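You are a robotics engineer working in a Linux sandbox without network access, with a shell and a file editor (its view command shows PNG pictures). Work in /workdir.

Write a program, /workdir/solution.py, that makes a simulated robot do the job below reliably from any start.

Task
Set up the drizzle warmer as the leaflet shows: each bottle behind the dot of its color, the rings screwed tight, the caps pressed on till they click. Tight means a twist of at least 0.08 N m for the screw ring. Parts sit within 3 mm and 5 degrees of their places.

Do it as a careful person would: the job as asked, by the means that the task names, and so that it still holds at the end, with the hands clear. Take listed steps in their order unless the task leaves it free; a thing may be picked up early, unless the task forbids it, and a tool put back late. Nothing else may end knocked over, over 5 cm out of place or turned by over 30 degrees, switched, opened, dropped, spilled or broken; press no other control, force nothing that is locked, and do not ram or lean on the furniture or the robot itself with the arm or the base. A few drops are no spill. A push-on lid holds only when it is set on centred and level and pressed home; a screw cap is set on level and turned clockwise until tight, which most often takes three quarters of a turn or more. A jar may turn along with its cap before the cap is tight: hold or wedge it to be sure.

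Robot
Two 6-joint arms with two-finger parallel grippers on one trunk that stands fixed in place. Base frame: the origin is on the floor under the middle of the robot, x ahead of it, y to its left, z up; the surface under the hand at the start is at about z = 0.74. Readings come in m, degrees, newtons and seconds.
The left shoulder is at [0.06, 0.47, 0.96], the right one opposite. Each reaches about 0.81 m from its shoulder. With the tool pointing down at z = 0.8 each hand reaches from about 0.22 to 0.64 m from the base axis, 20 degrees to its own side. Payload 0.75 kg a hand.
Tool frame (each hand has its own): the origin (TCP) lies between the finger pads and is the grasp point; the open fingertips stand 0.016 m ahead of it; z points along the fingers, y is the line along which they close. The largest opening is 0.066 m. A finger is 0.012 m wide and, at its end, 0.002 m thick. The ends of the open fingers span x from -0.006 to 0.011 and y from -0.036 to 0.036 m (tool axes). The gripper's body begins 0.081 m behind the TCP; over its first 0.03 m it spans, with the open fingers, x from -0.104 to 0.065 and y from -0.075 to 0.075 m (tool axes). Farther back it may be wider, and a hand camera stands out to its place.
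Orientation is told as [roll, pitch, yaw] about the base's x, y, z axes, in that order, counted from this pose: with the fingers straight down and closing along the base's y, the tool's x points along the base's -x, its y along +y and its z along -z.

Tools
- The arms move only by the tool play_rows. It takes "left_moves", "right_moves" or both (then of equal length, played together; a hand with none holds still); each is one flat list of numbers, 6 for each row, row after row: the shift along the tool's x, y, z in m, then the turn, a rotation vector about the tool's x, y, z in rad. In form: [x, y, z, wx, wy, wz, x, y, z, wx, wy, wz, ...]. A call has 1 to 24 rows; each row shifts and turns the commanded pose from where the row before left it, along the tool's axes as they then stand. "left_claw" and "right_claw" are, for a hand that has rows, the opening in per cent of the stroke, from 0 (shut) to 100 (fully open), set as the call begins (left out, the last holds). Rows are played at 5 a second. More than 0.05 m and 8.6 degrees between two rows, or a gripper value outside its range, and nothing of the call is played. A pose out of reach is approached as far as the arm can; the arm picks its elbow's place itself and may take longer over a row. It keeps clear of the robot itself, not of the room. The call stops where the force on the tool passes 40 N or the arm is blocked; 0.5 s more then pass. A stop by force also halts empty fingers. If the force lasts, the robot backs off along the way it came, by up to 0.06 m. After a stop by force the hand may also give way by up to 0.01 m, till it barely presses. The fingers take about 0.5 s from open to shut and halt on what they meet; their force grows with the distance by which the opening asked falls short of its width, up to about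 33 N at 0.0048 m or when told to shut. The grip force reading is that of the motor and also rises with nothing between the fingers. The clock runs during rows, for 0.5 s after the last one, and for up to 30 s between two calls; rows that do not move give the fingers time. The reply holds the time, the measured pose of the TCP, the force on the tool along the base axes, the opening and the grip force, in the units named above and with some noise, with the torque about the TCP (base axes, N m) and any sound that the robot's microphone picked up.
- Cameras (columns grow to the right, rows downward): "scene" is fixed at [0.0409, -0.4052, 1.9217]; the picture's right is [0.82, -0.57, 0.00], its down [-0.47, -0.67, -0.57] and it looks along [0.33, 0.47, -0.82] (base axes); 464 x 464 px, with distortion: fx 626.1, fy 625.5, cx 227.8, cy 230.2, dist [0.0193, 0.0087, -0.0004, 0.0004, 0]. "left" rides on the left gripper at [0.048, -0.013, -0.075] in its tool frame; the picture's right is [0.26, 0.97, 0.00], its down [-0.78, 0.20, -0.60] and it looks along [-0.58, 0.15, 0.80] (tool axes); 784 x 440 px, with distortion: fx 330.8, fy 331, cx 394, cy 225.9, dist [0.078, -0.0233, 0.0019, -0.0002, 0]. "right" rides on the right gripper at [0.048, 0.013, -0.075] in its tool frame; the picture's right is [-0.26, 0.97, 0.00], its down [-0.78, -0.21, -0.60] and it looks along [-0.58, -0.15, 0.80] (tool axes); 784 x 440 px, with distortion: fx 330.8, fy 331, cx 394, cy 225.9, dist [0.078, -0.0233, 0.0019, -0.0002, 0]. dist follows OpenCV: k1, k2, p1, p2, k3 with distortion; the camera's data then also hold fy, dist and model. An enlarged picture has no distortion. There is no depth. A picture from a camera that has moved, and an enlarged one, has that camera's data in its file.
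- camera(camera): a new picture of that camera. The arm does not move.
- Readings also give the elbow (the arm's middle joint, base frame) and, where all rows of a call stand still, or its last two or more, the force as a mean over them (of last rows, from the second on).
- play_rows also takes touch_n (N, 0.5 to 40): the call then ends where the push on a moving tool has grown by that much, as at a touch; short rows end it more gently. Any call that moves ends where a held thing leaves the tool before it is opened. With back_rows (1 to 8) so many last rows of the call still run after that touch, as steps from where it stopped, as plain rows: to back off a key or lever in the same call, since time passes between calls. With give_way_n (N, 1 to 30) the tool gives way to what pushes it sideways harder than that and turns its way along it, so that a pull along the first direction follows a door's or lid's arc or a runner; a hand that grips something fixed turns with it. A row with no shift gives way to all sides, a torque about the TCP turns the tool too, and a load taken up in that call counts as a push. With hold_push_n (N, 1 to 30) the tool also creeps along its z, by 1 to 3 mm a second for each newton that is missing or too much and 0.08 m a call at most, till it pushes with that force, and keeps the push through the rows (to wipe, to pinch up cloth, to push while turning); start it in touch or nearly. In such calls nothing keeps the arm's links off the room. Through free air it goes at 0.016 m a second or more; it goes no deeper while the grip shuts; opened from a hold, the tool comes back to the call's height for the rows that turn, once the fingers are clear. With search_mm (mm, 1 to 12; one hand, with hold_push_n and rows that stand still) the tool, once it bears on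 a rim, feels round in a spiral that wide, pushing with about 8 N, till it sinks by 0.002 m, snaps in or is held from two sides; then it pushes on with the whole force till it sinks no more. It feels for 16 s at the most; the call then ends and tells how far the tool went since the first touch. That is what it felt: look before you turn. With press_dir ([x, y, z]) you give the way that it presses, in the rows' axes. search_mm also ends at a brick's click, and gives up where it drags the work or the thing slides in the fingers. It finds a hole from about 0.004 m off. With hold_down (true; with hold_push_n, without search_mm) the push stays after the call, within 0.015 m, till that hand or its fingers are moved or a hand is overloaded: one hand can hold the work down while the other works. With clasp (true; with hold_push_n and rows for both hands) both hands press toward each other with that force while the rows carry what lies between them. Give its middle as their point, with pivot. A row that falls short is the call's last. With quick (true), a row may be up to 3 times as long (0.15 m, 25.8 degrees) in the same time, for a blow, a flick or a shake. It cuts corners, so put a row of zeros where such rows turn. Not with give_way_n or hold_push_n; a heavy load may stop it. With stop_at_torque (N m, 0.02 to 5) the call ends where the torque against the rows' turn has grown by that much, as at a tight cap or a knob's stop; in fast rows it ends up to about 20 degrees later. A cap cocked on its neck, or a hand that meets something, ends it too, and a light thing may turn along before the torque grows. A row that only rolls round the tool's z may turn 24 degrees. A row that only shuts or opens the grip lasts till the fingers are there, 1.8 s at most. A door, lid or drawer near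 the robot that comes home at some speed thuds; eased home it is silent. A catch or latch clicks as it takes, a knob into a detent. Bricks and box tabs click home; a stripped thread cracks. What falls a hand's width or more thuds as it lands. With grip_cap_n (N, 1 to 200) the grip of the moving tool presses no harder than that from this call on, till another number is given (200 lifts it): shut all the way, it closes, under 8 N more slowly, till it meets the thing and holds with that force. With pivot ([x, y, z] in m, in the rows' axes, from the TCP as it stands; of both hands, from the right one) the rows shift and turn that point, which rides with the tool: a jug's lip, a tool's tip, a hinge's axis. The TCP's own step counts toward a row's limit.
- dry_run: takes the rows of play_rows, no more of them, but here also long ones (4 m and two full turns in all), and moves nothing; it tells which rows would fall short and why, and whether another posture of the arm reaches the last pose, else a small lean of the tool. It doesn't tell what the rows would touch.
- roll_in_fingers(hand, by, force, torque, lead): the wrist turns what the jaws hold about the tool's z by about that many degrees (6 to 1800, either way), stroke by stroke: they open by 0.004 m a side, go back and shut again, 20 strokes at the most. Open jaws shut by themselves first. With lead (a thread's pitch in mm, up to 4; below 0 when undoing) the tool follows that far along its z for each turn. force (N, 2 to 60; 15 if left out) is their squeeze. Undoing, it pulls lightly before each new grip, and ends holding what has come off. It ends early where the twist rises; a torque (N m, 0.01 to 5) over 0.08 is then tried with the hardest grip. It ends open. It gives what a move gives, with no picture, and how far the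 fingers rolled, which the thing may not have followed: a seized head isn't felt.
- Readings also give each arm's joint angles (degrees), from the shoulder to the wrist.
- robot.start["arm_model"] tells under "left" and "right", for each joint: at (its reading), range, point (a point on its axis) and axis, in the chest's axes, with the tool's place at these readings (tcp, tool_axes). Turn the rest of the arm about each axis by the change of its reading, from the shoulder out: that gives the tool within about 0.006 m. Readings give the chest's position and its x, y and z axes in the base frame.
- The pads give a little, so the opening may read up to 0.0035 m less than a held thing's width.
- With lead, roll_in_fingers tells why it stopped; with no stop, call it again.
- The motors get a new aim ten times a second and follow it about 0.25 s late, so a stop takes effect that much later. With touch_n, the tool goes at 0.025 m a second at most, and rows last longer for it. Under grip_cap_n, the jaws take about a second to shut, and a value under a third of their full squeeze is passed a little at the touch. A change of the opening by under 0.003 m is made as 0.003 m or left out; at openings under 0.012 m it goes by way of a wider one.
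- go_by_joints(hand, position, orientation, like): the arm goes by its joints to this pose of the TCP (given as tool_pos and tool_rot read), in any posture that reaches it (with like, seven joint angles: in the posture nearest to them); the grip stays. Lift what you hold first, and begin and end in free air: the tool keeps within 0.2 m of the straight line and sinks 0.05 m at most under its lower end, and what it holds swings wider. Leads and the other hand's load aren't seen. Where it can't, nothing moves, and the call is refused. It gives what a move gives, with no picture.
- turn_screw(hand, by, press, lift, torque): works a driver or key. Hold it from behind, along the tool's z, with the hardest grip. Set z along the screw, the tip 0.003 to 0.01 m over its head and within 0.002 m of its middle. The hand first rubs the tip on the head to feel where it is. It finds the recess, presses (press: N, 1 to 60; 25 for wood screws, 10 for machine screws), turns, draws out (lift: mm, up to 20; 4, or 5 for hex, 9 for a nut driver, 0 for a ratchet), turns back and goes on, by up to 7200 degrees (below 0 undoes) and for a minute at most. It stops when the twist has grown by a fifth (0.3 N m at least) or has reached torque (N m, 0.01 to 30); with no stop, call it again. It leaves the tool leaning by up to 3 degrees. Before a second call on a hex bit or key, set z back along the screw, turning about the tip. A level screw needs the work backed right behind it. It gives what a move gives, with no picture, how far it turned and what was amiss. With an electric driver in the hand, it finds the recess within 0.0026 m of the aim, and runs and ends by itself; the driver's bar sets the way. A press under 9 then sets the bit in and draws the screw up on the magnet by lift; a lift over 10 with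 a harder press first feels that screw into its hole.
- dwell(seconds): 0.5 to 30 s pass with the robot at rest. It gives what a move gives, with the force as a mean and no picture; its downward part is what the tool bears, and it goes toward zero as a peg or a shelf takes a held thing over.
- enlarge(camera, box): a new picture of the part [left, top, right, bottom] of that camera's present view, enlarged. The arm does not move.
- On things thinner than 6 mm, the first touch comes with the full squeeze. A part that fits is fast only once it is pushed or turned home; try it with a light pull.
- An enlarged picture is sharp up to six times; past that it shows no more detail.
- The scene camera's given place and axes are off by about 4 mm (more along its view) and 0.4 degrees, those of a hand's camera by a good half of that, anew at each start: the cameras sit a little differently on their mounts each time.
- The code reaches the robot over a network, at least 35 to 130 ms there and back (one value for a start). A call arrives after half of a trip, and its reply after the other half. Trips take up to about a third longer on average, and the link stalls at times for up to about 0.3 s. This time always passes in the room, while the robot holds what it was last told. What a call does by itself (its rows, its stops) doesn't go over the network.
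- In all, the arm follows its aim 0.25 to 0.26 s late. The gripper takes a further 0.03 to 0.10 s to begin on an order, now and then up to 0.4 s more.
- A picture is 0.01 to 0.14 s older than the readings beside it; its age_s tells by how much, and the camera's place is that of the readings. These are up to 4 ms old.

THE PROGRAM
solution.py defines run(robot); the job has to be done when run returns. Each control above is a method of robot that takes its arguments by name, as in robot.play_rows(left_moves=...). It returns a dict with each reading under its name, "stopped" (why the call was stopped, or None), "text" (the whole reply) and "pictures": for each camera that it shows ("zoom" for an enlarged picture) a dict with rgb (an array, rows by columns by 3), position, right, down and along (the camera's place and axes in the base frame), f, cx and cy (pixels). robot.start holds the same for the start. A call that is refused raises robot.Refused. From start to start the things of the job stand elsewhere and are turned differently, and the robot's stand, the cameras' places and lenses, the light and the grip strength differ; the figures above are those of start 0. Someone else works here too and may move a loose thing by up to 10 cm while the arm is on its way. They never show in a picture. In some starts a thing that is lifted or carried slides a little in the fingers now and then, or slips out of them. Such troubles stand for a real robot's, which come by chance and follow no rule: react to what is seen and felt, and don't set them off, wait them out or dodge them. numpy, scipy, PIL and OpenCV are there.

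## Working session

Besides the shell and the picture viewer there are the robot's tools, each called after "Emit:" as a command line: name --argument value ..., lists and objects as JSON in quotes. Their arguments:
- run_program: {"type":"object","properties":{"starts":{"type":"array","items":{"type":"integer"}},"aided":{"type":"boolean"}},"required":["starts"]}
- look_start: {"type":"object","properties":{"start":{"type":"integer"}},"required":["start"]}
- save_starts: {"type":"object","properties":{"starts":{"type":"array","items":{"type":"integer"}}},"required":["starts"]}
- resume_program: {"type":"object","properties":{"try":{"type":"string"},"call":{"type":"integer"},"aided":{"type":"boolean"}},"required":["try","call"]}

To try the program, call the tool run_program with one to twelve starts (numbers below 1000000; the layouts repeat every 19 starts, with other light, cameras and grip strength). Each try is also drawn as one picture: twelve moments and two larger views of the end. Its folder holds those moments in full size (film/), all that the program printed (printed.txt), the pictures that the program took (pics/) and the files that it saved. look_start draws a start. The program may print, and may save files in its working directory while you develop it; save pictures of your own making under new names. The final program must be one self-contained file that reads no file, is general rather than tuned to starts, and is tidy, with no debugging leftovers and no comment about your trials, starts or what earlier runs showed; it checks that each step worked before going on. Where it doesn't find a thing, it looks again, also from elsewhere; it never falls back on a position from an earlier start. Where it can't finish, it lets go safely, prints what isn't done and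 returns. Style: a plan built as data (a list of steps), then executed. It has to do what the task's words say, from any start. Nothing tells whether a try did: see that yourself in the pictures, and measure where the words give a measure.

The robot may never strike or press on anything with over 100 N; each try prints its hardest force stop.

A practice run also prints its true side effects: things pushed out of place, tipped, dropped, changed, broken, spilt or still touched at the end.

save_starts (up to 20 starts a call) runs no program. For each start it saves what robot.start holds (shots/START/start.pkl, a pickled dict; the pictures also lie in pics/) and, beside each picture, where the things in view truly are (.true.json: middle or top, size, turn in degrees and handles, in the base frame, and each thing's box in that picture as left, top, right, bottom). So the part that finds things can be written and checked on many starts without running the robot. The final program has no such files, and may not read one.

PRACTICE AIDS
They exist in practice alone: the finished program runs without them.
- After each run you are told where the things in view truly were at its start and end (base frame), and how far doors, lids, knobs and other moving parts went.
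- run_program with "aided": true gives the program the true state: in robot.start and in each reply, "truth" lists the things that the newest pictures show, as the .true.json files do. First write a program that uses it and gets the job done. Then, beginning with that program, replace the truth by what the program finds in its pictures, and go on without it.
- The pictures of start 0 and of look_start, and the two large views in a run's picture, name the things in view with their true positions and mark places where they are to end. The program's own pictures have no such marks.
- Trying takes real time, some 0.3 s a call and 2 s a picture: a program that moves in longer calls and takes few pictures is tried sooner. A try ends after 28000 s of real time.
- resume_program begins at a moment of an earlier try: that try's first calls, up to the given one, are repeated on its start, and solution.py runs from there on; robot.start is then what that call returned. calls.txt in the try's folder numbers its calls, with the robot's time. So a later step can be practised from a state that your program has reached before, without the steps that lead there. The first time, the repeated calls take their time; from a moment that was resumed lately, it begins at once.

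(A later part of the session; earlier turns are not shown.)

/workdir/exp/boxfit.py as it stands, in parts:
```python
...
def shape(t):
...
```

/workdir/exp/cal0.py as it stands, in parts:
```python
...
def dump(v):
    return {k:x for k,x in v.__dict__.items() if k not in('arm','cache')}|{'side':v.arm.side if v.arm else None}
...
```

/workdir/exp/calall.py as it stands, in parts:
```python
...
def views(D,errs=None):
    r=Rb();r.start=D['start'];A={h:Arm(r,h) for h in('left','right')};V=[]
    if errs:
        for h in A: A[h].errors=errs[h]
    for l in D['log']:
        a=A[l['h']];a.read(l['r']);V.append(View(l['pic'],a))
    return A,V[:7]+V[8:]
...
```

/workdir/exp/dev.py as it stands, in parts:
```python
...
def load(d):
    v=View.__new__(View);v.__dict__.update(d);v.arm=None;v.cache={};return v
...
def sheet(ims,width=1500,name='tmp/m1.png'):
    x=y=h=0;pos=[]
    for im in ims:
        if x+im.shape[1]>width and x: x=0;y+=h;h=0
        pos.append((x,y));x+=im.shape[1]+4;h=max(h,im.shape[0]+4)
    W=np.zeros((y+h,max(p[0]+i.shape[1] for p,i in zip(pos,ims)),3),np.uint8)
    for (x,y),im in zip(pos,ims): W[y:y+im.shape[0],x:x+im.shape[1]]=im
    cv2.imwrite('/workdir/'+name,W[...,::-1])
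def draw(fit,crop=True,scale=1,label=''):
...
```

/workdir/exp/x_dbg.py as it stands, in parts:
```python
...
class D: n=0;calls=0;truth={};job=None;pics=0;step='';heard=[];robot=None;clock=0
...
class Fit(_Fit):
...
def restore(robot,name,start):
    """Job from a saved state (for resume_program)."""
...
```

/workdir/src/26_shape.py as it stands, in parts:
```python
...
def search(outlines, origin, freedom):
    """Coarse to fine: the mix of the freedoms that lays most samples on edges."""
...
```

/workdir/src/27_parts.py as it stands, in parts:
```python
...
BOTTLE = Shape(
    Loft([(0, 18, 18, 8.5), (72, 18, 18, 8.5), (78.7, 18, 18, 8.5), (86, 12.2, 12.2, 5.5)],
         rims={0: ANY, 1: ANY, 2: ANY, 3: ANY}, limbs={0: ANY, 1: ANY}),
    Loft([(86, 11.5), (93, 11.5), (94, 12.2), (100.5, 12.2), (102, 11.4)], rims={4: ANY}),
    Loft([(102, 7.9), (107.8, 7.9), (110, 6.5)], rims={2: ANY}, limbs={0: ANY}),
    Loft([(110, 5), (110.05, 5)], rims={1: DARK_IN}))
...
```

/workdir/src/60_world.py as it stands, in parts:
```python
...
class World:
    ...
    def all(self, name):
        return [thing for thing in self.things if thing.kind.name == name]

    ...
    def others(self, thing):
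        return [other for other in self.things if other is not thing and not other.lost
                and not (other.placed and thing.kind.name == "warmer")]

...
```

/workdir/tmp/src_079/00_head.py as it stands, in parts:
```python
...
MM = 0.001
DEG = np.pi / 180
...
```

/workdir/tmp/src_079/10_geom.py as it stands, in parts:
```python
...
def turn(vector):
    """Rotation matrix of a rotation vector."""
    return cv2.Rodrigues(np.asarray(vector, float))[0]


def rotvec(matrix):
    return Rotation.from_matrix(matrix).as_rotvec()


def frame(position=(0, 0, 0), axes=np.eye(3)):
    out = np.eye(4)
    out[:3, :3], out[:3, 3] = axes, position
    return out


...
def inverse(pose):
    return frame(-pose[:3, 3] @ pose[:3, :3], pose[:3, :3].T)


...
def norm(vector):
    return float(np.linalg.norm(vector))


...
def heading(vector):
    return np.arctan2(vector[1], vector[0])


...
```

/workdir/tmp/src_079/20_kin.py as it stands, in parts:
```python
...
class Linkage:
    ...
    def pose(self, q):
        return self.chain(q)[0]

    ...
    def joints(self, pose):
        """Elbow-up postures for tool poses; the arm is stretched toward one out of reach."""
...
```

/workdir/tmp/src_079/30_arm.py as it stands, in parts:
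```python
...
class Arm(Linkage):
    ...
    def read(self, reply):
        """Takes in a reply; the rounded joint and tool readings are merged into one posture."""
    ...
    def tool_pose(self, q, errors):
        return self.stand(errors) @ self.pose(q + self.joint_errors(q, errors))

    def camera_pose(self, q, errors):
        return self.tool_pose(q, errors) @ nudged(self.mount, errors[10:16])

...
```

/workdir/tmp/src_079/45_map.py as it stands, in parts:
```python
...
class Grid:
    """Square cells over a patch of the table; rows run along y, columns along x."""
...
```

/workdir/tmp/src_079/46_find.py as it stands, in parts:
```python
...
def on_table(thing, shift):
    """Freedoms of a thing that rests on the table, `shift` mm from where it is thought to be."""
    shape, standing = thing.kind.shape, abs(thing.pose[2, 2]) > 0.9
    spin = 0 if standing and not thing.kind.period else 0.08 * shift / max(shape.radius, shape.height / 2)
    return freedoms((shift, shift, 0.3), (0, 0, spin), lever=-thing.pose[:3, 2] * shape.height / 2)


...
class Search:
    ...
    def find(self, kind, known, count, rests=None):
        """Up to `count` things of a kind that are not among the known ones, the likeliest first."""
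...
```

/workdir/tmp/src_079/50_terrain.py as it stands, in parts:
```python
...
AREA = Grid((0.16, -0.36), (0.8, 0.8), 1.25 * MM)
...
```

```bash
cd /workdir && cat src/20*.py; sed -n 1,150p src/30*.py; sed -n 110,262p src/26*.py; cat exp/dev.py
```

```text
# ---------------------------------------------------------------------------------------------
# Arm kinematics
# ---------------------------------------------------------------------------------------------

UPPER_ARM = np.array([0.05955, 0.0, 0.3])
FOREARM = 0.3
HAND = 0.1997
FULL_SPAN = 0.6
JOINT_LOW = np.array([-170, -95, 28, -165, 8, -170]) * DEG
JOINT_HIGH = np.array([170, 69, 170, 165, 122, 170]) * DEG
SHOULDER_STOP = 67.5 * DEG
LUMPED_MASSES = (1.0, 0.8, 0.9)


class Linkage:
    """Joints: azimuth, shoulder, elbow, forearm roll, wrist pitch, tool spin."""

    def __init__(self, shoulder):
        self.shoulder = np.asarray(shoulder, float)

    def chain(self, q):
        """Tool pose, and the axis and a point of every joint."""
        base = turn(Z * q[0])
        elbow = self.shoulder + base @ turn(Y * q[1]) @ UPPER_ARM
        forearm = base @ turn(Y * (q[1] + q[2]))
        wrist = elbow + forearm[:, 2] * FOREARM
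        rolled = forearm @ turn(Z * q[3])
        tool = rolled @ turn(Y * q[4]) @ turn(Z * q[5])
        axes = np.array([Z, base[:, 1], base[:, 1], forearm[:, 2], rolled[:, 1], tool[:, 2]])
        points = np.array([self.shoulder, self.shoulder, elbow, wrist, wrist, wrist])
        return frame(wrist + tool[:, 2] * HAND, tool), axes, points

    def pose(self, q):
        return self.chain(q)[0]

    def jacobian(self, q):
        tool, axes, points = self.chain(q)
        return np.vstack([np.cross(axes, tool[:3, 3] - points).T, axes.T])

    def gravity(self, q):
        """Rough torque of the arm's own weight on every joint."""
        tool, axes, points = self.chain(q)
        places = (points[2], points[3], points[3] + tool[:3, 2] * HAND / 2)
        torque = np.zeros(6)
        for mass, place, joints in zip(LUMPED_MASSES, places, (2, 3, 6)):
            torque[:joints] -= 9.8 * mass * np.cross(axes, place - points)[:joints, 2]
        return torque

    def wrist(self, pose):
        return pose[..., :3, 3] - HAND * pose[..., :3, 2]

    def elbow(self, q):
        return self.shoulder + Rotation.from_euler("ZY", q[..., :2]).apply(UPPER_ARM)

    def joints(self, pose):
        """Elbow-up postures for tool poses; the arm is stretched toward one out of reach."""
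        x, y, z = (self.wrist(pose) - self.shoulder).T
        upper, bend = norm(UPPER_ARM), np.arctan2(UPPER_ARM[0], UPPER_ARM[2])
        span = np.clip(np.sqrt(x * x + y * y + z * z), 0.02, upper + FOREARM - 1e-6)
        azimuth = np.arctan2(y, x)
        shoulder = (np.arctan2(np.hypot(x, y), z) - bend
                    - np.arccos((upper ** 2 + span ** 2 - FOREARM ** 2) / (2 * upper * span)))
        elbow = np.arccos((span ** 2 - upper ** 2 - FOREARM ** 2) / (2 * upper * FOREARM)) + bend
        forearm = Rotation.from_euler("ZY", np.stack([azimuth, shoulder + elbow], -1))
        wrist = forearm.inv().as_matrix() @ pose[..., :3, :3]
        return np.stack([azimuth, shoulder, elbow, np.arctan2(wrist[..., 1, 2], wrist[..., 0, 2]),
                         np.arccos(np.clip(wrist[..., 2, 2], -1, 1)),
                         np.arctan2(wrist[..., 2, 1], -wrist[..., 2, 0])], -1)

    def within_reach(self, pose):
        """The pose, drawn in toward the shoulder if it is too far out."""
        reach = self.wrist(pose) - self.shoulder
        excess = norm(reach[:2]) - np.sqrt(max(FULL_SPAN ** 2 - reach[2] ** 2, 0))
        return shifted(pose, -unit(reach * [1, 1, 0]) * max(excess, 0))


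# ---------------------------------------------------------------------------------------------
# One arm: calibrated pose, motion with friction compensation, gripper and camera
# ---------------------------------------------------------------------------------------------

ROW_SHIFT, ROW_TURN, ROW_SPIN, MAX_ROWS = 0.048, 8.3 * DEG, 23 * DEG, 24
CAMERA_PLACE = np.array([0.048, -0.013, -0.075])
# Six joint offsets, four sags per unit of torque, then shift and turn of the camera and of the arm's foot.
ERROR_SPREAD = np.r_[[3 * DEG] * 6, np.array([0.02, 0.05, 0.1, 0.1]) * DEG,
                     [3 * MM] * 3, [0.3 * DEG] * 3, [2 * MM] * 3, [0.2 * DEG] * 3]
# A joint rests short of its aim by: a bias, a share of its load, and friction without and with load.
LAG_GUESS = np.array([[0, 0, 0.17, 0], [0, -0.11, 0.1, 0.08], [0, -0.09, 0.15, 0.06],
                      [0, 0, 0.1, 0], [0, 0, 0.15, 0], [0, 0, 0.15, 0]]) * DEG
LAG_SPREAD = np.array([0.1, 0.04, 0.1, 0.03]) * DEG
LAG_NOISE = 0.12 * DEG
DROP_BIAS = np.array([0, -0.15, -0.15, 0, 0, 0]) * DEG
BLOCKED, ASTRAY = 4 * MM, 20 * MM
RUN_UP = np.array([0, 1.6, 2.2, 0, 1.2, 0]) * DEG
RUN_UP_HEIGHT, SHOULDER_SHARE, MOST_NOD = 10 * MM, 0.75, 6 * DEG


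class Lag:
    """How far each joint rests short of its aim; learnt from the arm's own moves."""

    def __init__(self, linkage, bias=np.zeros(6)):
        self.linkage, self.fit = linkage, LAG_GUESS + np.outer(bias, [1, 0, 0, 0])
        self.normal, self.moment = np.tile(np.diag(LAG_SPREAD ** -2.0), (6, 1, 1)), self.fit * LAG_SPREAD ** -2.0

    def terms(self, q, ways):
        load = self.linkage.gravity(q)
        return np.c_[np.ones(6), load, ways, ways * abs(load)]

    def __call__(self, q, ways):
        return (self.terms(q, ways) * self.fit).sum(1)

    def learn(self, q, ways, lag):
        terms = self.terms(q, ways)
        for j in np.nonzero((ways != 0) & (abs(lag - self(q, ways)) < DEG))[0]:
            self.normal[j] += np.outer(terms[j], terms[j]) / LAG_NOISE ** 2
            self.moment[j] += terms[j] * lag[j] / LAG_NOISE ** 2
            self.fit[j] = np.linalg.solve(self.normal[j], self.moment[j])


class Arm(Linkage):
    def __init__(self, robot, side):
        start, model = robot.start, robot.start["arm_model"][side]
        super().__init__(np.array(start["chest position"]).round(3) + model["point"][1])
        self.robot, self.side = robot, side
        self.mirror = mirror = 1 if side == "left" else -1
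        self.signs = np.array([-mirror, 1, 1, -mirror, 1, -mirror])
        self.errors, self.finger_sights, self.table_tint = np.zeros(len(ERROR_SPREAD)), [], None
        self.load, self.parked, self.shunned, self.clicks = None, False, [], 0
        self.read(start)
        self.aim = self.pose(self.q)
        picture = start["pictures"][side]
        axes = np.array([picture[k] for k in ("right", "down", "along")]).T
        self.mount = frame(CAMERA_PLACE * [1, mirror, 1], turn(rotvec(self.aim[:3, :3].T @ axes)))
        self.picture_size = np.array(picture["rgb"].shape[1::-1])
        self.lens = View(picture, self)
        self.lag, self.drop_lag, self.trim = Lag(self), Lag(self, DROP_BIAS), np.zeros(6)

    # -- state

    def read(self, reply):
        """Takes in a reply; the rounded joint and tool readings are merged into one posture."""
        self.reply = reply
        q = np.delete(reply[f"{self.side}_joint angles"], 2) * self.signs * DEG
        axes = Rotation.from_euler("xyz", reply[f"{self.side}_tool_rot"], degrees=True).as_matrix()
        miss = difference(frame(reply[f"{self.side}_tool_pos"], axes @ DOWN), self.pose(q))
        weights = np.array([1 / (0.1 * MM)] * 3 + [1 / (0.1 * DEG)] * 3)
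        slope = self.jacobian(q) * weights[:, None]
        self.q = q + np.linalg.solve(slope.T @ slope + np.eye(6) / (0.1 * DEG) ** 2, slope.T @ (miss * weights))
        self.opening = reply[f"{self.side}_width"]
        self.clicks += len(re.findall("heard.*(?:snap|click)", reply["text"]))

    def joint_errors(self, q, errors):
        return errors[:6] + np.r_[0, errors[6:10], 0] * self.gravity(q)

    def stand(self, errors):
        return shifted(swung(np.eye(4), self.shoulder, errors[19:]), errors[16:19])

    def tool_pose(self, q, errors):
        return self.stand(errors) @ self.pose(q + self.joint_errors(q, errors))

    def camera_pose(self, q, errors):
        return self.tool_pose(q, errors) @ nudged(self.mount, errors[10:16])

    def sight_fingers(self, views):
        """Notes where the edges of the open fingers show; this pins the camera to the tool."""
        fits = [Fit(FINGERTIPS, v.tool, [v], freedoms((3, 3, 3), (0.2, 0.2, 0.2), v.tool[:3, :3])) for v in views]
        places = np.array([apply(inverse(fit.pose), view.eye) for fit, view in zip(fits, views)])
        for fit, place in zip(fits, places):
            if fit.support > 0.6 and norm(place - np.median(places, axis=0)) < 0.6 * MM:
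                outline = fit.outlines[0]
                gaps, clear = outline.nearest_edges(2)
                weights = (clear > 0.7) * (abs(gaps) < 0.8) / (0.2 * np.sqrt(len(gaps)))
                self.finger_sights.append((apply(inverse(fit.pose), outline.points),
                                           outline.normals * weights[:, None],
                                           outline.spots + gaps[:, None] * outline.normals))

    def fingertip_misses(self, errors):
        into_camera = inverse(nudged(self.mount, errors[10:16]))
        return np.concatenate([[0]] + [((self.lens.pixels(apply(into_camera, points)) - spots) * normals).sum(1)
                                       for points, normals, spots in self.finger_sights])

    @property
    def here(self):
        """The tool's true pose."""
        return self.tool_pose(self.q, self.errors)

    @property
    def push(self):
        """The force with which the tool bears down."""
        return self.reply[f"{self.side}_wrist_force"][2]

    @property
    def twist(self):
        """The torque about the tool's z axis."""
        return abs(np.array(self.reply[f"{self.side}_wrist_torque"]) @ self.here[:3, 2])

    def readings_for(self, pose):
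        q = self.joints(inverse(self.stand(self.errors)) @ pose)
        return q - self.joint_errors(q, self.errors)

    # -- motion

    def take_reply(self, reply):
        """Takes in the reply to a move; returns False if the move was cut short."""
        self.read(reply)
        if reply["stopped"]:
            self.aim = self.pose(self.q)
        if self.load:
            self.load.follow(self)
        return not reply["stopped"]

    def play(self, aims, **options):
        """Sends the motors through these aims, one row each; returns False if the call was cut short."""
        rows, last = [], self.aim
        for pose in aims:
            twist = difference(pose, last)
            parts = int(max(norm(twist[:3]) / ROW_SHIFT, norm(twist[3:]) / ROW_TURN)) + 1
            for _ in range(parts):
                rows.append(np.r_[twist[:3] @ last[:3, :3], twist[3:] @ last[:3, :3]] / parts)
                last = nudged(last, twist / parts)
        self.aim = last
        for part in np.array_split(np.array(rows).round(7), -(-len(rows) // MAX_ROWS)):
            if not self.take_reply(self.robot.play_rows(**{f"{self.side}_moves": part.ravel().tolist()}, **options)):
                return False
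        return True

    def spin(self, angle, step=ROW_SPIN, **options):

class Outline:
    """The samples of a posed shape's edges that one view shows."""

    def __init__(self, shape, pose, view, others=(), pixels=6.0):
        eye = apply(inverse(pose), view.eye)
        edges = shape.edges(eye, max(pixels / view.scale(pose[:3, 3]), shape.radius / 45))
        points, tangents, outward = (np.vstack([edge[k] for edge in edges]) for k in range(3))
        cues = np.concatenate([np.full(len(edge[0]), edge[3]) for edge in edges])
        facing = ~shape.hides(points, eye)
        points = apply(pose, points)
        spots = view.project(points)
        along = unit(view.project(points + 1e-4 * tangents @ pose[:3, :3].T) - spots)
        normals = np.c_[-along[:, 1], along[:, 0]]
        out = ((view.project(points + 1e-4 * outward @ pose[:3, :3].T) - spots) * normals).sum(1)
        shown = facing & view.shows(points, 4)
        if shape is not FINGERTIPS:
            shown &= ~view.behind_fingers(points)
        for other, place in others:
            if shown.any():
                shown[shown] = ~other.hides(apply(inverse(place), points[shown]),
                                            apply(inverse(place), view.eye), -0.7 * MM)
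        self.view, self.share = view, shown.sum() / max(facing.sum(), 1)
        self.points, self.spots, self.cues = points[shown], spots[shown], cues[shown]
        self.normals = (normals * np.where(out < 0, -1, 1)[:, None])[shown]
        self.crosswise = shape.long & (abs(outward[shown, 0]) > 0.9)

    def slopes(self, origin, freedom):
        """Pixel motion of every sample for each column of `freedom` (twists about `origin`)."""
        moves = freedom[:3].T[:, None] + np.cross(freedom[3:].T[:, None], self.points - origin)
        return (self.view.project(self.points + 0.01 * moves) - self.spots).transpose(1, 2, 0) / 0.01

    def nearest_edges(self, reach=4):
        """Distance along each normal to the best edge near the sample, and that edge's clearness."""
        steps = np.arange(-reach - 3, reach + 3.1, 0.5)
        along = self.normals[:, ::-1] * [-1, 1]
        grid = (self.spots[:, None] + steps[:, None] * self.normals[:, None]).astype(np.float32)
        colours = self.view.rgb.astype(np.float32)
        lines = np.mean([cv2.remap(colours, grid + (k * along[:, None]).astype(np.float32), None,
                                   cv2.INTER_LINEAR, borderMode=cv2.BORDER_REPLICATE)
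                         for k in (-2, -1, 0, 1, 2)], axis=0)
        change = 2 * ndimage.gaussian_filter1d(lines, 1.6, axis=1, order=1) / (lines.mean(1, keepdims=True) + 20)
        strength = np.where((self.cues == ANY)[:, None], np.linalg.norm(change, axis=2),
                            np.einsum("nkc,nc->nk", change, CUES[self.cues]))
        before, here, after = strength[:, :-2], strength[:, 1:-1], strength[:, 2:]
        peaks = np.where((here >= before) & (here > after), clearness(here, self.view), 0)
        best = (peaks * np.exp(-0.5 * (steps[1:-1] / (0.6 * reach)) ** 2)).argmax(1)
        a, b, c, clear = (values[np.arange(len(best)), best] for values in (before, here, after, peaks))
        return steps[1:-1][best] + 0.25 * np.clip((c - a) / np.maximum(2 * b - a - c, 1e-6), -1, 1), clear


def clearness(strength, view):
    """Maps an edge's contrast per pixel to 0..1."""
    power = np.maximum(strength, 0) ** 2
    return power / (power + view.faint ** 2)


@functools.lru_cache(12)
def edge_directions(view, cue, shrink):
    """For every direction, how clearly an edge of this cue lies at each pixel."""
    small = cv2.resize(view.rgb, None, fx=1 / shrink, fy=1 / shrink, interpolation=cv2.INTER_AREA)
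    smooth = np.log(cv2.GaussianBlur(small.astype(np.float32), (0, 0), 0.9) + 20)
    dx, dy = (cv2.Sobel(smooth, cv2.CV_32F, i, 1 - i, scale=0.125) for i in (1, 0))
    if cue == ANY:
        xx, xy, yy = (dx * dx).sum(2), (dx * dy).sum(2), (dy * dy).sum(2)
        size, angle = np.sqrt(xx + yy), 0.5 * np.arctan2(2 * xy, xx - yy)
    else:
        size, angle = cv2.cartToPolar(dx @ CUES[cue], dy @ CUES[cue])
    clear = 255 * clearness(size, view) * (0.4 + 0.6 * size / (cv2.dilate(size, np.ones((3, 3))) + 1e-6))
    agree = (np.cos(angle - k * np.float32(2 * np.pi / BINS)) for k in range(BINS))
    return np.array([(clear * np.square(np.square(a * a * (a > 0) if cue else a * a))).astype(np.uint8) for a in agree])


def edge_maps(view, cue, shrink, slack):
    """Like edge_directions, for edges within `slack` of each pixel."""
    maps, box = edge_directions(view, cue, shrink), (2 * slack + 1,) * 2
    return np.array([cv2.blur(cv2.dilate(m, np.ones(box)), box) for m in maps]) if slack else maps


def search(outlines, origin, freedom):
    """Coarse to fine: the mix of the freedoms that lays most samples on edges."""
    random = np.random.default_rng(0)
    outlines = [o for o in outlines if len(o.points)]
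    slopes = [o.slopes(origin, freedom) for o in outlines]
    sway = np.sqrt(np.vstack([(s ** 2).sum(1) for s in slopes]).mean(0))
    trials = 1.3 * random.normal(size=(3000, len(sway)))
    blur = max(norm(sway) / 7, 1.0)
    for _ in range(5):
        score, count = -0.006 * (trials ** 2).sum(1), sum(min(len(o.points), 160) for o in outlines)
        for outline, slope in zip(outlines, slopes):
            some = np.linspace(0, len(slope) - 1, min(len(slope), 160)).astype(int)
            shrink = 2 if outline.view.focal[0] > 600 or blur > 3 else 1
            bins = np.round(np.arctan2(*outline.normals[some].T[::-1]) * BINS / (2 * np.pi)).astype(int) % BINS
            spots = (outline.spots[some, :, None] + slope[some] @ trials.T + 0.5) / shrink
            for cue in set(outline.cues[some]):
                maps = edge_maps(outline.view, cue, shrink, int(blur / shrink))
                own = outline.cues[some] == cue
                u, v = (np.clip(spots[own, k], 0, maps.shape[2 - k] - 1).astype(int) for k in (0, 1))
                score += maps[bins[own, None], v, u].sum(0) / (255.0 * count)
        best = trials[np.argsort(-score)[:60]]
        jitter = np.minimum(0.8 * blur / np.maximum(sway, 1e-6), 0.4)
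        trials = np.vstack([best, np.repeat(best, 24, 0) + jitter * random.normal(size=(1440, len(sway)))])
        blur = max(blur * 0.55, 0.7)
    return best[0]


class Fit:
    """A shape fitted to views, starting from `pose` and free along the 1-sigma twists in `freedom`.

    `support` is the share of the shown outline that lies on edges; a long shape's ends have to agree too.
    `share` tells how much of the outline shows.
    """

    def __init__(self, shape, pose, views, freedom, others=(), coarse=True):
        self.pose, self.support, self.share = pose, 0.0, 0.0
        origin, state = pose[:3, 3], np.zeros(freedom.shape[1])
        for reach in ([None] if coarse else []) + [4, 3, 2, 2]:
            self.outlines = [o for o in (Outline(shape, self.pose, v, others) for v in views) if len(o.points)]
            if sum(len(o.points) for o in self.outlines) < 12:
                self.support = 0.0
                return
            if reach is None:
                state = search(self.outlines, origin, freedom)
            else:
                state = self.refined(state, freedom, reach)
            self.pose = nudged(pose, freedom @ state)
        self.share = max(o.share for o in self.outlines)

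    def refined(self, state, freedom, reach):
        slope = np.vstack([np.einsum("nak,na->nk", o.slopes(self.pose[:3, 3], freedom), o.normals)
                           for o in self.outlines])
        gap, clear = np.hstack([o.nearest_edges(reach) for o in self.outlines])
        near = np.concatenate([np.full(len(o.points), np.hypot(0.7, 0.1 * MM * o.view.scale(self.pose[:3, 3])))
                               for o in self.outlines])
        change = np.zeros(len(state))
        for _ in range(4):
            agree = clear / (1 + ((gap - slope @ change) / near) ** 2) ** 2
            weight = agree / near ** 2 * min(1, 60 / len(gap))
            normal = slope.T @ (slope * weight[:, None]) + np.eye(len(state))
            change = np.linalg.solve(normal, slope.T @ (weight * gap) - state)
        match = clear / (1 + ((gap - slope @ change) / (1.5 * near)) ** 4)
        crosswise = match[np.concatenate([o.crosswise for o in self.outlines])]
        self.support = float(min(match.mean(), 2 * crosswise.mean() if len(crosswise) > 5 else 1))
        return state + change


def freedoms(shift=(0, 0, 0), spin=(0, 0, 0), axes=np.eye(3), lever=(0, 0, 0)):
    """Twists along and about `axes` (mm, degrees); `lever` leads from the turns' centre to the origin."""
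    shifts = [np.r_[axis * size * MM, 0, 0, 0] for axis, size in zip(axes.T, shift) if size]
    spins = [np.r_[np.cross(axis, lever), axis] * size * DEG for axis, size in zip(axes.T, spin) if size]
    return np.array(shifts + spins).T


import sys,pickle,glob
exec(''.join(open(f).read() for f in sorted(glob.glob('/workdir/src/[0-9]*.py'))))
np.set_printoptions(precision=2,suppress=True,linewidth=200,floatmode='fixed',sign=' ')
def load(d):
    v=View.__new__(View);v.__dict__.update(d);v.arm=None;v.cache={};return v
def rect(v,o,u,w,ur,wr,s,grid=10):
    a=np.arange(ur[0],ur[1],1/s);b=np.arange(wr[1],wr[0],-1/s)
    P=np.array(o)+a[None,:,None]*MM*np.array(u)+b[:,None,None]*MM*np.array(w)
    uv=v.project(P).astype(np.float32);im=cv2.remap(v.rgb,uv[...,0],uv[...,1],cv2.INTER_CUBIC)
    g=im.copy()
    for x in range(int(np.ceil(ur[0]/grid))*grid,ur[1],grid):
        i=int(round((x-ur[0])*s));g[:,i]=(0,255,255)
    for y in range(int(np.ceil(wr[0]/grid))*grid+grid,wr[1],grid):
        i=int(round((wr[1]-y)*s));g[i]=(0,255,255)
    im=cv2.addWeighted(im,.7,g,.3,0)
    for x in range(int(np.ceil(ur[0]/grid))*grid,ur[1],grid*(2 if grid*s<35 else 1)): cv2.putText(im,str(x),(int((x-ur[0])*s)+1,12),0,.36,(255,255,0),1)
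    for y in range(int(np.ceil(wr[0]/grid))*grid,wr[1],grid): cv2.putText(im,str(y),(1,int((wr[1]-y)*s)-2),0,.36,(255,255,0),1)
    return im
def sheet(ims,width=1500,name='tmp/m1.png'):
    x=y=h=0;pos=[]
    for im in ims:
        if x+im.shape[1]>width and x: x=0;y+=h;h=0
        pos.append((x,y));x+=im.shape[1]+4;h=max(h,im.shape[0]+4)
    W=np.zeros((y+h,max(p[0]+i.shape[1] for p,i in zip(pos,ims)),3),np.uint8)
    for (x,y),im in zip(pos,ims): W[y:y+im.shape[0],x:x+im.shape[1]]=im
    cv2.imwrite('/workdir/'+name,W[...,::-1])
def draw(fit,crop=True,scale=1,label=''):
    out=[]
    for o in fit.outlines:
        im=cv2.resize(o.view.rgb,None,fx=scale,fy=scale,interpolation=cv2.INTER_CUBIC) if scale!=1 else o.view.rgb.copy()
        gap,clear=o.nearest_edges(3);near=np.hypot(.7,.1*MM*o.view.scale(fit.pose[:3,3]))
        for s,g,c in zip((o.spots+.5)*scale-.5,gap,clear):
            cv2.circle(im,tuple((s*8).round().astype(int).tolist()),9,(0,255,0) if abs(g)<1.5*near and c>.4 else (255,0,0),-1,cv2.LINE_AA,3)
        if crop:
            a=np.maximum(o.spots.min(0)*scale-20,0).astype(int);b=(o.spots.max(0)*scale+20).astype(int);im=im[a[1]:b[1],a[0]:b[0]].copy()
        cv2.putText(im,'%s %.2f'%(label,fit.support),(2,12),0,.45,(255,255,0),1);out.append(im)
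    return out
```

```bash
cd /workdir && cat > exp/mk_lying.py <<'EOF'
import os,sys,time,json
os.chdir('/workdir/tmp')
exec(open('/workdir/exp/dev.py').read())
P=print
exec(open('/workdir/exp/x_dbg.py').read())
class R: start={};n=0
D.robot=R
cases=[]
for run in sorted(glob.glob('/workdir/runs/083_*')):
    lines=open(run+'/log.txt').read().split('\n');state=0
    for i,l in enumerate(lines):
        if l.startswith('=='): state=int(re.search(r'call (\d+)',l)[1])
        if 'inspect bottle' in l and 'True' in l:
            nxt=next((int(re.search(r'call (\d+)',m)[1]) for m in lines[i:] if re.search(r'call (\d+)',m)),None)
            if any('find bottle' in m for m in lines[i+1:i+2]): continue
            nums=[float(x) for x in re.findall(r'-?\d+\.\d',l)]
            job=restore(R,f'{run}/state_{state}.pkl',int(run.split('start')[1]));w=job.world
            names=sorted((int(f.split('_')[0]),f[:-5]) for f in os.listdir(run+'/pics') if f.endswith('.json'))
            names=[n for k,n in names if k<=nxt][-4:];views=[]
            for name in names:
                d=json.load(open(f'{run}/pics/{name}.json'));cam=frame(d['position'],turn(rotvec(np.array([d[k] for k in('right','down','along')]).T)))
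                a=w.arms[0] if not 'right' in name else w.arms[1]
                q=a.joints(cam@inverse(a.mount))
                views.append(dict(rgb=np.ascontiguousarray(cv2.imread(f'{run}/pics/{name}.png')[...,::-1]),size=None,focal=np.array([d['f'],d.get('fy',d['f'])]),centre=np.array([d['cx'],d['cy']]),bend=np.array(d.get('dist',np.zeros(5)),float),joints=q,opening=.066,pose=a.camera_pose(q,a.errors),tool=a.tool_pose(q,a.errors),tint=a.table_tint))
                views[-1]['size']=np.array(views[-1]['rgb'].shape[1::-1])
            cases.append(dict(run=run,state=state,views=views,point=np.array(nums[:3])*MM,found=np.array(nums[3:6])*MM));P(run,state,names,nums[3:6])
pickle.dump(cases,open('/workdir/tmp/lying.pkl','wb'));P(d)
EOF
python exp/mk_lying.py
```

```text
/workdir/runs/083_start399 322 ['332_zoom', '335_zoom', '338_zoom', '345_zoom'] [338.7, 523.1, 757.9]
/workdir/runs/083_start399 381 ['389_zoom', '395_zoom', '400_zoom', '406_zoom'] [406.7, 566.5, 758.0]
/workdir/runs/083_start399 439 ['452_zoom', '457_zoom', '462_zoom', '468_zoom'] [292.2, 602.3, 757.9]
/workdir/runs/083_start399 587 ['575_left', '577_zoom', '604_zoom', '607_zoom'] [409.9, 556.9, 758.0]
/workdir/runs/083_start400 350 ['359_zoom', '363_zoom', '368_zoom', '374_zoom'] [405.8, 461.9, 757.9]
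/workdir/runs/083_start400 409 ['420_zoom', '425_zoom', '430_zoom', '437_zoom'] [311.4, 473.6, 758.0]
/workdir/runs/083_start400 494 ['487_zoom', '492_zoom', '498_left', '511_left'] [333.6, 184.0, 757.9]
/workdir/runs/083_start400 554 ['560_zoom', '565_zoom', '570_zoom', '574_zoom'] [313.1, 474.0, 758.0]
/workdir/runs/083_start400 729 ['755_zoom', '758_zoom', '762_zoom', '769_zoom'] [311.4, 475.5, 758.0]
/workdir/runs/083_start402 310 ['320_zoom', '323_zoom', '326_zoom', '333_zoom'] [378.5, 471.9, 758.0]
/workdir/runs/083_start402 428 ['443_zoom', '446_zoom', '451_zoom', '457_zoom'] [310.3, 468.9, 758.0]
/workdir/runs/083_start403 408 ['417_zoom', '420_zoom', '424_zoom', '431_zoom'] [490.0, 553.6, 758.1]
/workdir/runs/083_start403 466 ['479_zoom', '484_zoom', '489_zoom', '495_zoom'] [404.0, 459.6, 757.7]
/workdir/runs/083_start403 527 ['634_zoom', '640_zoom', '645_zoom', '650_zoom'] [434.1, 410.8, 758.0]
/workdir/runs/083_start403 659 ['701_zoom', '706_left', '716_zoom', '721_zoom'] [385.5, 468.0, 757.7]
/workdir/runs/083_start403 721 ['721_zoom', '725_zoom', '730_zoom', '736_zoom'] [411.1, 402.5, 758.0]
/workdir/runs/083_start405 288 ['295_zoom', '298_zoom', '305_zoom', '327_zoom'] [306.5, 507.9, 758.0]
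/workdir/runs/083_start405 404 ['417_zoom', '420_zoom', '424_zoom', '430_zoom'] [450.3, 575.7, 758.2]
/workdir/runs/083_start405 458 ['460_zoom', '465_zoom', '470_zoom', '476_zoom'] [305.9, 507.6, 757.9]
/workdir/runs/083_start407 533 ['540_left', '555_left', '560_left', '566_zoom'] [418.0, 516.5, 757.8]
/workdir/runs/083_start407 591 ['611_zoom', '616_zoom', '621_zoom', '626_zoom'] [283.8, 517.4, 757.8]
/workdir/runs/083_start407 879 ['858_zoom', '863_zoom', '876_left', '891_left'] [312.9, 235.2, 795.0]
/workdir/runs/083_start407 995 ['977_left', '995_zoom', '1008_left', '1010_zoom'] [469.9, 595.8, 795.1]
/workdir/runs/083_start412 326 ['336_zoom', '339_zoom', '343_zoom', '349_zoom'] [396.8, 400.7, 757.8]
/workdir/runs/083_start412 454 ['468_zoom', '471_zoom', '474_zoom', '481_zoom'] [345.2, 430.3, 757.9]
/workdir/runs/083_start412 501 ['502_zoom', '508_zoom', '513_zoom', '518_zoom'] [416.3, 390.2, 757.8]
/workdir/runs/083_start412 675 ['665_zoom', '670_zoom', '677_zoom', '693_left'] [385.6, 4.8, 795.0]
/workdir/runs/083_start413 359 ['370_zoom', '373_zoom', '377_zoom', '383_zoom'] [500.8, 495.4, 758.0]
/workdir/runs/083_start413 418 ['429_zoom', '434_zoom', '439_zoom', '446_zoom'] [286.5, 429.5, 757.9]
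/workdir/runs/083_start413 504 ['496_zoom', '501_zoom', '507_left', '529_left'] [307.5, 298.9, 757.9]
/workdir/runs/083_start570 237 ['242_left', '247_left', '254_zoom', '273_zoom'] [467.9, 520.8, 757.9]
/workdir/runs/083_start570 353 ['365_zoom', '368_zoom', '371_zoom', '377_zoom'] [454.1, 578.7, 757.9]
/workdir/runs/083_start570 471 ['453_left', '455_zoom', '487_zoom', '490_zoom'] [436.5, 517.8, 757.9]
/workdir/runs/083_start570 513 ['502_left', '520_zoom', '525_zoom', '530_zoom'] [477.1, 572.4, 757.9]
/workdir/runs/083_start570 578 ['617_left', '631_zoom', '636_zoom', '641_zoom'] [353.7, -14.1, 757.7]
/workdir/runs/083_start570 767 ['790_zoom', '794_zoom', '800_left', '825_zoom'] [346.3, -19.1, 757.9]
/workdir/runs/083_start570 853 ['871_zoom', '876_zoom', '882_zoom', '889_left'] [384.6, -19.6, 758.1]
/workdir/runs/083_start572 209 ['217_left', '224_zoom', '244_zoom', '249_zoom'] [561.6, 378.3, 757.8]
/workdir/runs/083_start572 268 ['277_zoom', '282_zoom', '289_zoom', '308_zoom'] [446.4, 358.0, 757.9]
/workdir/runs/083_start572 435 ['410_zoom', '416_zoom', '433_left', '435_zoom'] [561.4, 378.1, 758.0]
/workdir/runs/083_start572 547 ['521_left', '537_zoom', '550_left', '552_zoom'] [561.2, 378.1, 758.0]
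/workdir/runs/083_start572 570 ['552_zoom', '584_zoom', '588_zoom', '591_zoom'] [561.3, 377.7, 758.0]Traceback (most recent call last):
  File "/workdir/exp/mk_lying.py", line 19, in <module>
    names=[n for k,n in names if k<=nxt][-4:];views=[]
                                 ^^^^^^
TypeError: '<=' not supported between instances of 'int' and 'NoneType'
```

```bash
cd /workdir && grep -cE "camera|enlarge" runs/083_start405/calls.txt; ls runs/083_start405/pics/*.json | wc -l; grep -E "camera|enlarge" runs/083_start405/calls.txt | sed -n '20,90p' | awk '{printf "%s%s ",$1,substr($4,1,1)}'; echo; ls runs/083_start405/pics/ | grep json | sort -n | sed -n '23,93p' | sed 's/.json//' | tr '\n' ' '
```

```text
107
110
66c 69c 72c 76e 80e 85e 89e 96c 111c 129c 134c 140c 155c 172c 177c 183e 196e 211e 224c 226e 260e 263e 266e 272e 293e 298e 303e 308e 313e 318e 323e 328e 334e 347c 349e 378e 381e 385e 391e 409e 414e 419e 424e 429e 434e 439e 442e 447c 464e 469e 474e 479e 486c 502c 520e 533c 535e 570e 573e 577e 583c 599c 614e 627c 629e 655e 658e 662e 668e 684e 702e 
076_right 080_right 083_right 089_zoom 093_zoom 099_zoom 104_zoom 113_left 129_left 149_left 155_left 162_left 178_left 197_left 202_left 209_zoom 223_zoom 239_zoom 253_left 256_zoom 292_zoom 295_zoom 298_zoom 305_zoom 327_zoom 332_zoom 338_zoom 343_zoom 349_zoom 354_zoom 359_zoom 364_zoom 371_zoom 384_left 387_zoom 417_zoom 420_zoom 424_zoom 430_zoom 449_zoom 454_zoom 460_zoom 465_zoom 470_zoom 476_zoom 481_zoom 484_zoom 489_left 507_zoom 512_zoom 517_zoom 523_zoom 530_left 547_left 565_zoom 578_left 581_zoom 617_zoom 620_zoom 624_zoom 630_left 646_left 662_zoom 675_left 677_zoom 704_zoom 707_zoom 711_zoom 717_zoom 734_zoom 752_zoom 
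```

```bash
cd /workdir && python - <<'EOF'
s=open('exp/mk_lying.py').read()
s=s.replace("names=[n for k,n in names if k<=nxt][-4:];views=[]","calls=[int(c.split()[0]) for c in open(run+'/calls.txt') if 'camera' in c or 'enlarge' in c]\n            names=[n for (k,n),c in zip(names[3:],calls) if c<=(nxt or 1e9)][-4:];views=[]")
s=s.replace("a=w.arms[0] if not 'right' in name else w.arms[1]","a=w.arms[1 if nums[4]<0 else 0]")
s=s.replace(";P(run,state,names,nums[3:6])","")
open('exp/mk_lying.py','w').write(s)
EOF
python exp/mk_lying.py
cat > exp/t_ly2.py <<'EOF'
import os,sys,time,json
os.chdir('/workdir/tmp')
exec(open('/workdir/exp/dev.py').read())
P=print
exec(open('/workdir/exp/x_dbg.py').read());Fit=_Fit
class R: start={};n=0
D.robot=R
import multiprocessing as mp
cases=pickle.load(open('lying.pkl','rb'))
def one(k):
    c=cases[k];run=c['run'];job=restore(R,f"{run}/state_{c['state']}.pkl",int(run.split('start')[1]));w=job.world
    views=[load(v) for v in c['views']]
    for v in views: v.arm=w.arms[0]
    b=min((b for b in w.all('bottle') if not b.placed),key=lambda b:norm((b.middle-c['point'])[:2]));p=c['found'];r=.073;out=[];s='%d %s %d'%(k,run[-3:],c['state'])
    for cell in (AREA.cell,.7*MM):
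        t=time.time();f=w.search(views,Grid(p-r,p+r,cell)).find(b.kind,w.others(b),1)
        if f: s+=' | %.2f %s yaw %4.0f %.1fs'%(f[0].support,(f[0].middle-p)[:2]/MM,heading(f[0].pose[:3,2])/DEG,time.time()-t)
        else: s+=' | none'
    ims=draw(Fit(BOTTLE,f[0].pose,views,on_table(f[0],.1),coarse=False),label=str(k)) if f else []
    return s,ims
with mp.Pool(4) as pool: res=pool.map(one,range(len(cases)),1)
for s,_ in res: P(s)
pickle.dump([i for _,i in res],open('ly_ims.pkl','wb'))
EOF
nproc; free -g; time python exp/t_ly2.py
```

```text
{'position': [0.5488, 0.5997, 0.9808], 'right': [0.8806, -0.4714, 0.0486], 'down': [-0.3995, -0.6832, 0.6112], 'along': [-0.255, -0.5577, -0.7899], 'f': 829.5, 'cx': 396.6, 'cy': 211.8, 'age_s': 0.042}
2
               total        used        free      shared  buff/cache   available
Mem:               3           0           3           0           0           3
Swap:              0           0           0
0 399 322 | 0.46 [ 2.0  1.9] yaw   85 10.9s | 0.56 [ 1.8  2.2] yaw   87 17.8s
1 399 381 | 0.41 [-0.6  1.8] yaw   -5 44.2s | 0.40 [ 0.2  1.1] yaw   -2 17.9s
2 399 439 | 0.41 [-0.4  2.1] yaw   -5 41.9s | 0.53 [ 0.6  1.7] yaw   -2 17.1s
3 399 587 | 0.51 [-0.4  2.0] yaw -168 10.9s | 0.57 [-0.5  2.2] yaw -165 18.0s
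4 400 350 | 0.37 [-0.9 -0.6] yaw   56 35.2s | 0.48 [-21.2 -32.8] yaw -124 13.0s
5 400 409 | 0.46 [-0.5 -0.3] yaw   -4 9.8s | 0.46 [-0.4 -0.4] yaw   -4 17.3s
6 400 494 | 0.42 [-0.4 -0.9] yaw   93 31.1s | 0.53 [-1.1 -1.8] yaw   92 11.8s
7 400 554 | 0.34 [-2.9 -0.5] yaw   -0 26.1s | 0.49 [-2.0 -0.9] yaw   -3 12.9s
8 400 729 | 0.39 [-0.4 -0.6] yaw   -1 25.5s | 0.49 [-0.4 -0.6] yaw   -3 12.8s
9 402 310 | 0.48 [ 1.8 -3.0] yaw   80 9.3s | 0.56 [ 1.1 -3.9] yaw   80 15.7s
10 402 428 | 0.40 [ 2.0 -0.5] yaw  -56 31.4s | 0.57 [ 1.1 -1.3] yaw  -53 18.3s
11 403 408 | 0.46 [-0.2 -0.6] yaw  -37 8.5s | 0.58 [ 0.7 -1.0] yaw  -36 17.4s
12 403 466 | 0.63 [-0.6 -2.2] yaw  -88 7.3s | 0.63 [-0.8 -2.2] yaw  -88 12.0s
13 403 527 | 0.52 [-22.8 -10.5] yaw -163 9.5s | 0.68 [-22.8 -10.7] yaw -161 18.3s
14 403 659 | 0.48 [-0.4 -2.4] yaw -122 10.1s | 0.66 [-1.0 -1.6] yaw -120 17.8s
15 403 721 | 0.47 [-0.7 -0.5] yaw -159 11.9s | 0.72 [-0.2 -2.3] yaw -161 25.0s
16 405 288 | 0.48 [ 2.0 -0.3] yaw  122 9.5s | 0.52 [ 1.9 -0.4] yaw  122 16.3s
17 405 404 | 0.50 [ 1.9 -0.6] yaw  -19 9.7s | 0.53 [ 1.6 -0.4] yaw  -18 17.6s
18 405 458 | 0.46 [ 2.2 -0.2] yaw  121 8.9s | 0.52 [ 2.9  0.5] yaw  123 17.7s
19 407 533 | 0.51 [ 2.2 -0.7] yaw   56 11.7s | 0.52 [ 2.8 -1.2] yaw   55 17.1s
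20 407 591 | 0.54 [ 1.9 -1.0] yaw   70 9.8s | 0.52 [ 2.4 -1.3] yaw   70 13.1s
21 407 879 | 0.44 [ 2.2 -0.6] yaw    0 8.5s | 0.47 [ 2.1 -0.1] yaw    0 15.1s
22 407 995 | 0.48 [ 2.3 -0.7] yaw    0 9.3s | 0.49 [ 2.7 -0.7] yaw    0 16.6s
23 412 326 | 0.52 [  7.1 -12.7] yaw  121 9.6s | 0.47 [  7.9 -12.0] yaw  121 16.8s
24 412 454 | 0.54 [-0.6  2.2] yaw   47 11.5s | 0.56 [-0.3  2.0] yaw   48 18.1s
25 412 501 | 0.42 [-0.5  4.5] yaw  103 41.5s | 0.45 [-1.3  3.5] yaw  103 15.2s
26 412 675 | 0.58 [-0.8  1.9] yaw    0 8.5s | 0.57 [-1.1  1.8] yaw    0 18.6s
27 413 359 | 0.37 [-0.4 -0.6] yaw  108 37.2s | 0.39 [-1.0  0.3] yaw  108 13.1s
28 413 418 | 0.39 [-2.8  1.6] yaw -103 34.8s | 0.48 [-1.5  0.5] yaw -102 14.1s
29 413 504 | 0.52 [-0.8 -7.6] yaw  -85 10.1s | 0.61 [-1.0 -7.1] yaw  -86 15.1s
30 570 237 | 0.38 [ 2.1  1.9] yaw   -1 41.2s | 0.59 [ 2.2  2.8] yaw   -3 17.0s
31 570 353 | 0.60 [24.6 -7.7] yaw  -22 10.0s | 0.71 [24.7 -7.7] yaw  -21 18.3s
32 570 471 | 0.44 [33.8 -0.0] yaw    0 44.4s | 0.67 [ 33.6   1.3] yaw   -1 19.7s
33 570 513 | 0.47 [ 2.0 -0.5] yaw  -19 8.9s | 0.67 [ 1.7 -1.1] yaw  -21 13.6s
34 570 578 | 0.41 [-0.3  1.9] yaw  178 44.2s | 0.50 [-0.2  0.4] yaw  179 17.9s
35 570 767 | 0.45 [-0.7  1.6] yaw  178 11.4s | 0.53 [-0.5  1.8] yaw -180 16.6s
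36 570 853 | 0.48 [-38.4   2.0] yaw -178 11.0s | 0.52 [-38.4   1.4] yaw -179 19.5s
37 572 209 | 0.48 [ 2.1 -0.6] yaw  -19 12.8s | 0.54 [ 1.8  0.4] yaw  -19 22.0s
38 572 268 | 0.46 [ 1.9 -0.6] yaw  -33 11.3s | 0.51 [ 1.2 -0.0] yaw  -35 20.9s
39 572 435 | 0.60 [ 2.3  0.2] yaw  -19 12.9s | 0.60 [ 2.3  0.2] yaw  -19 21.4s
40 572 547 | 0.59 [ 2.5  0.1] yaw  -19 12.1s | 0.61 [ 2.5  0.2] yaw  -19 19.6s
41 572 570 | 0.43 [ 2.0 -0.3] yaw  -19 51.0s | 0.61 [ 2.3  0.6] yaw  -19 17.5s
42 572 593 | 0.41 [ 1.9 -0.6] yaw  -19 52.5s | 0.52 [ 2.4  1.8] yaw  -19 12.5s
43 585 243 | 0.45 [ 1.9  2.0] yaw   61 13.5s | 0.71 [ 0.9  2.5] yaw   63 22.2s
44 585 386 | 0.67 [ 0.0  1.8] yaw  -24 11.4s | 0.71 [ 0.1  1.9] yaw  -25 19.9s
45 588 332 | 0.44 [-0.6 -0.7] yaw  -29 8.9s | 0.50 [-1.6  0.8] yaw  -29 8.9s
real	7m12.532s
user	14m3.220s
sys	0m4.791s
```

```bash
cd /workdir && grep -c "inspect thermo" runs/083_*/log.txt | tr '\n' ' '; python - <<'EOF'
exec(open('/workdir/exp/dev.py').read())
I=pickle.load(open('tmp/ly_ims.pkl','rb'))
sheet([im for k in (1,4,27,25) for im in I[k]],1700)
EOF
```

```text
runs/083_start399/log.txt:0 runs/083_start400/log.txt:0 runs/083_start402/log.txt:0 runs/083_start403/log.txt:0 runs/083_start405/log.txt:0 runs/083_start407/log.txt:7 runs/083_start412/log.txt:0 runs/083_start413/log.txt:0 runs/083_start570/log.txt:0 runs/083_start572/log.txt:0 runs/083_start585/log.txt:0 runs/083_start588/log.txt:0 
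```

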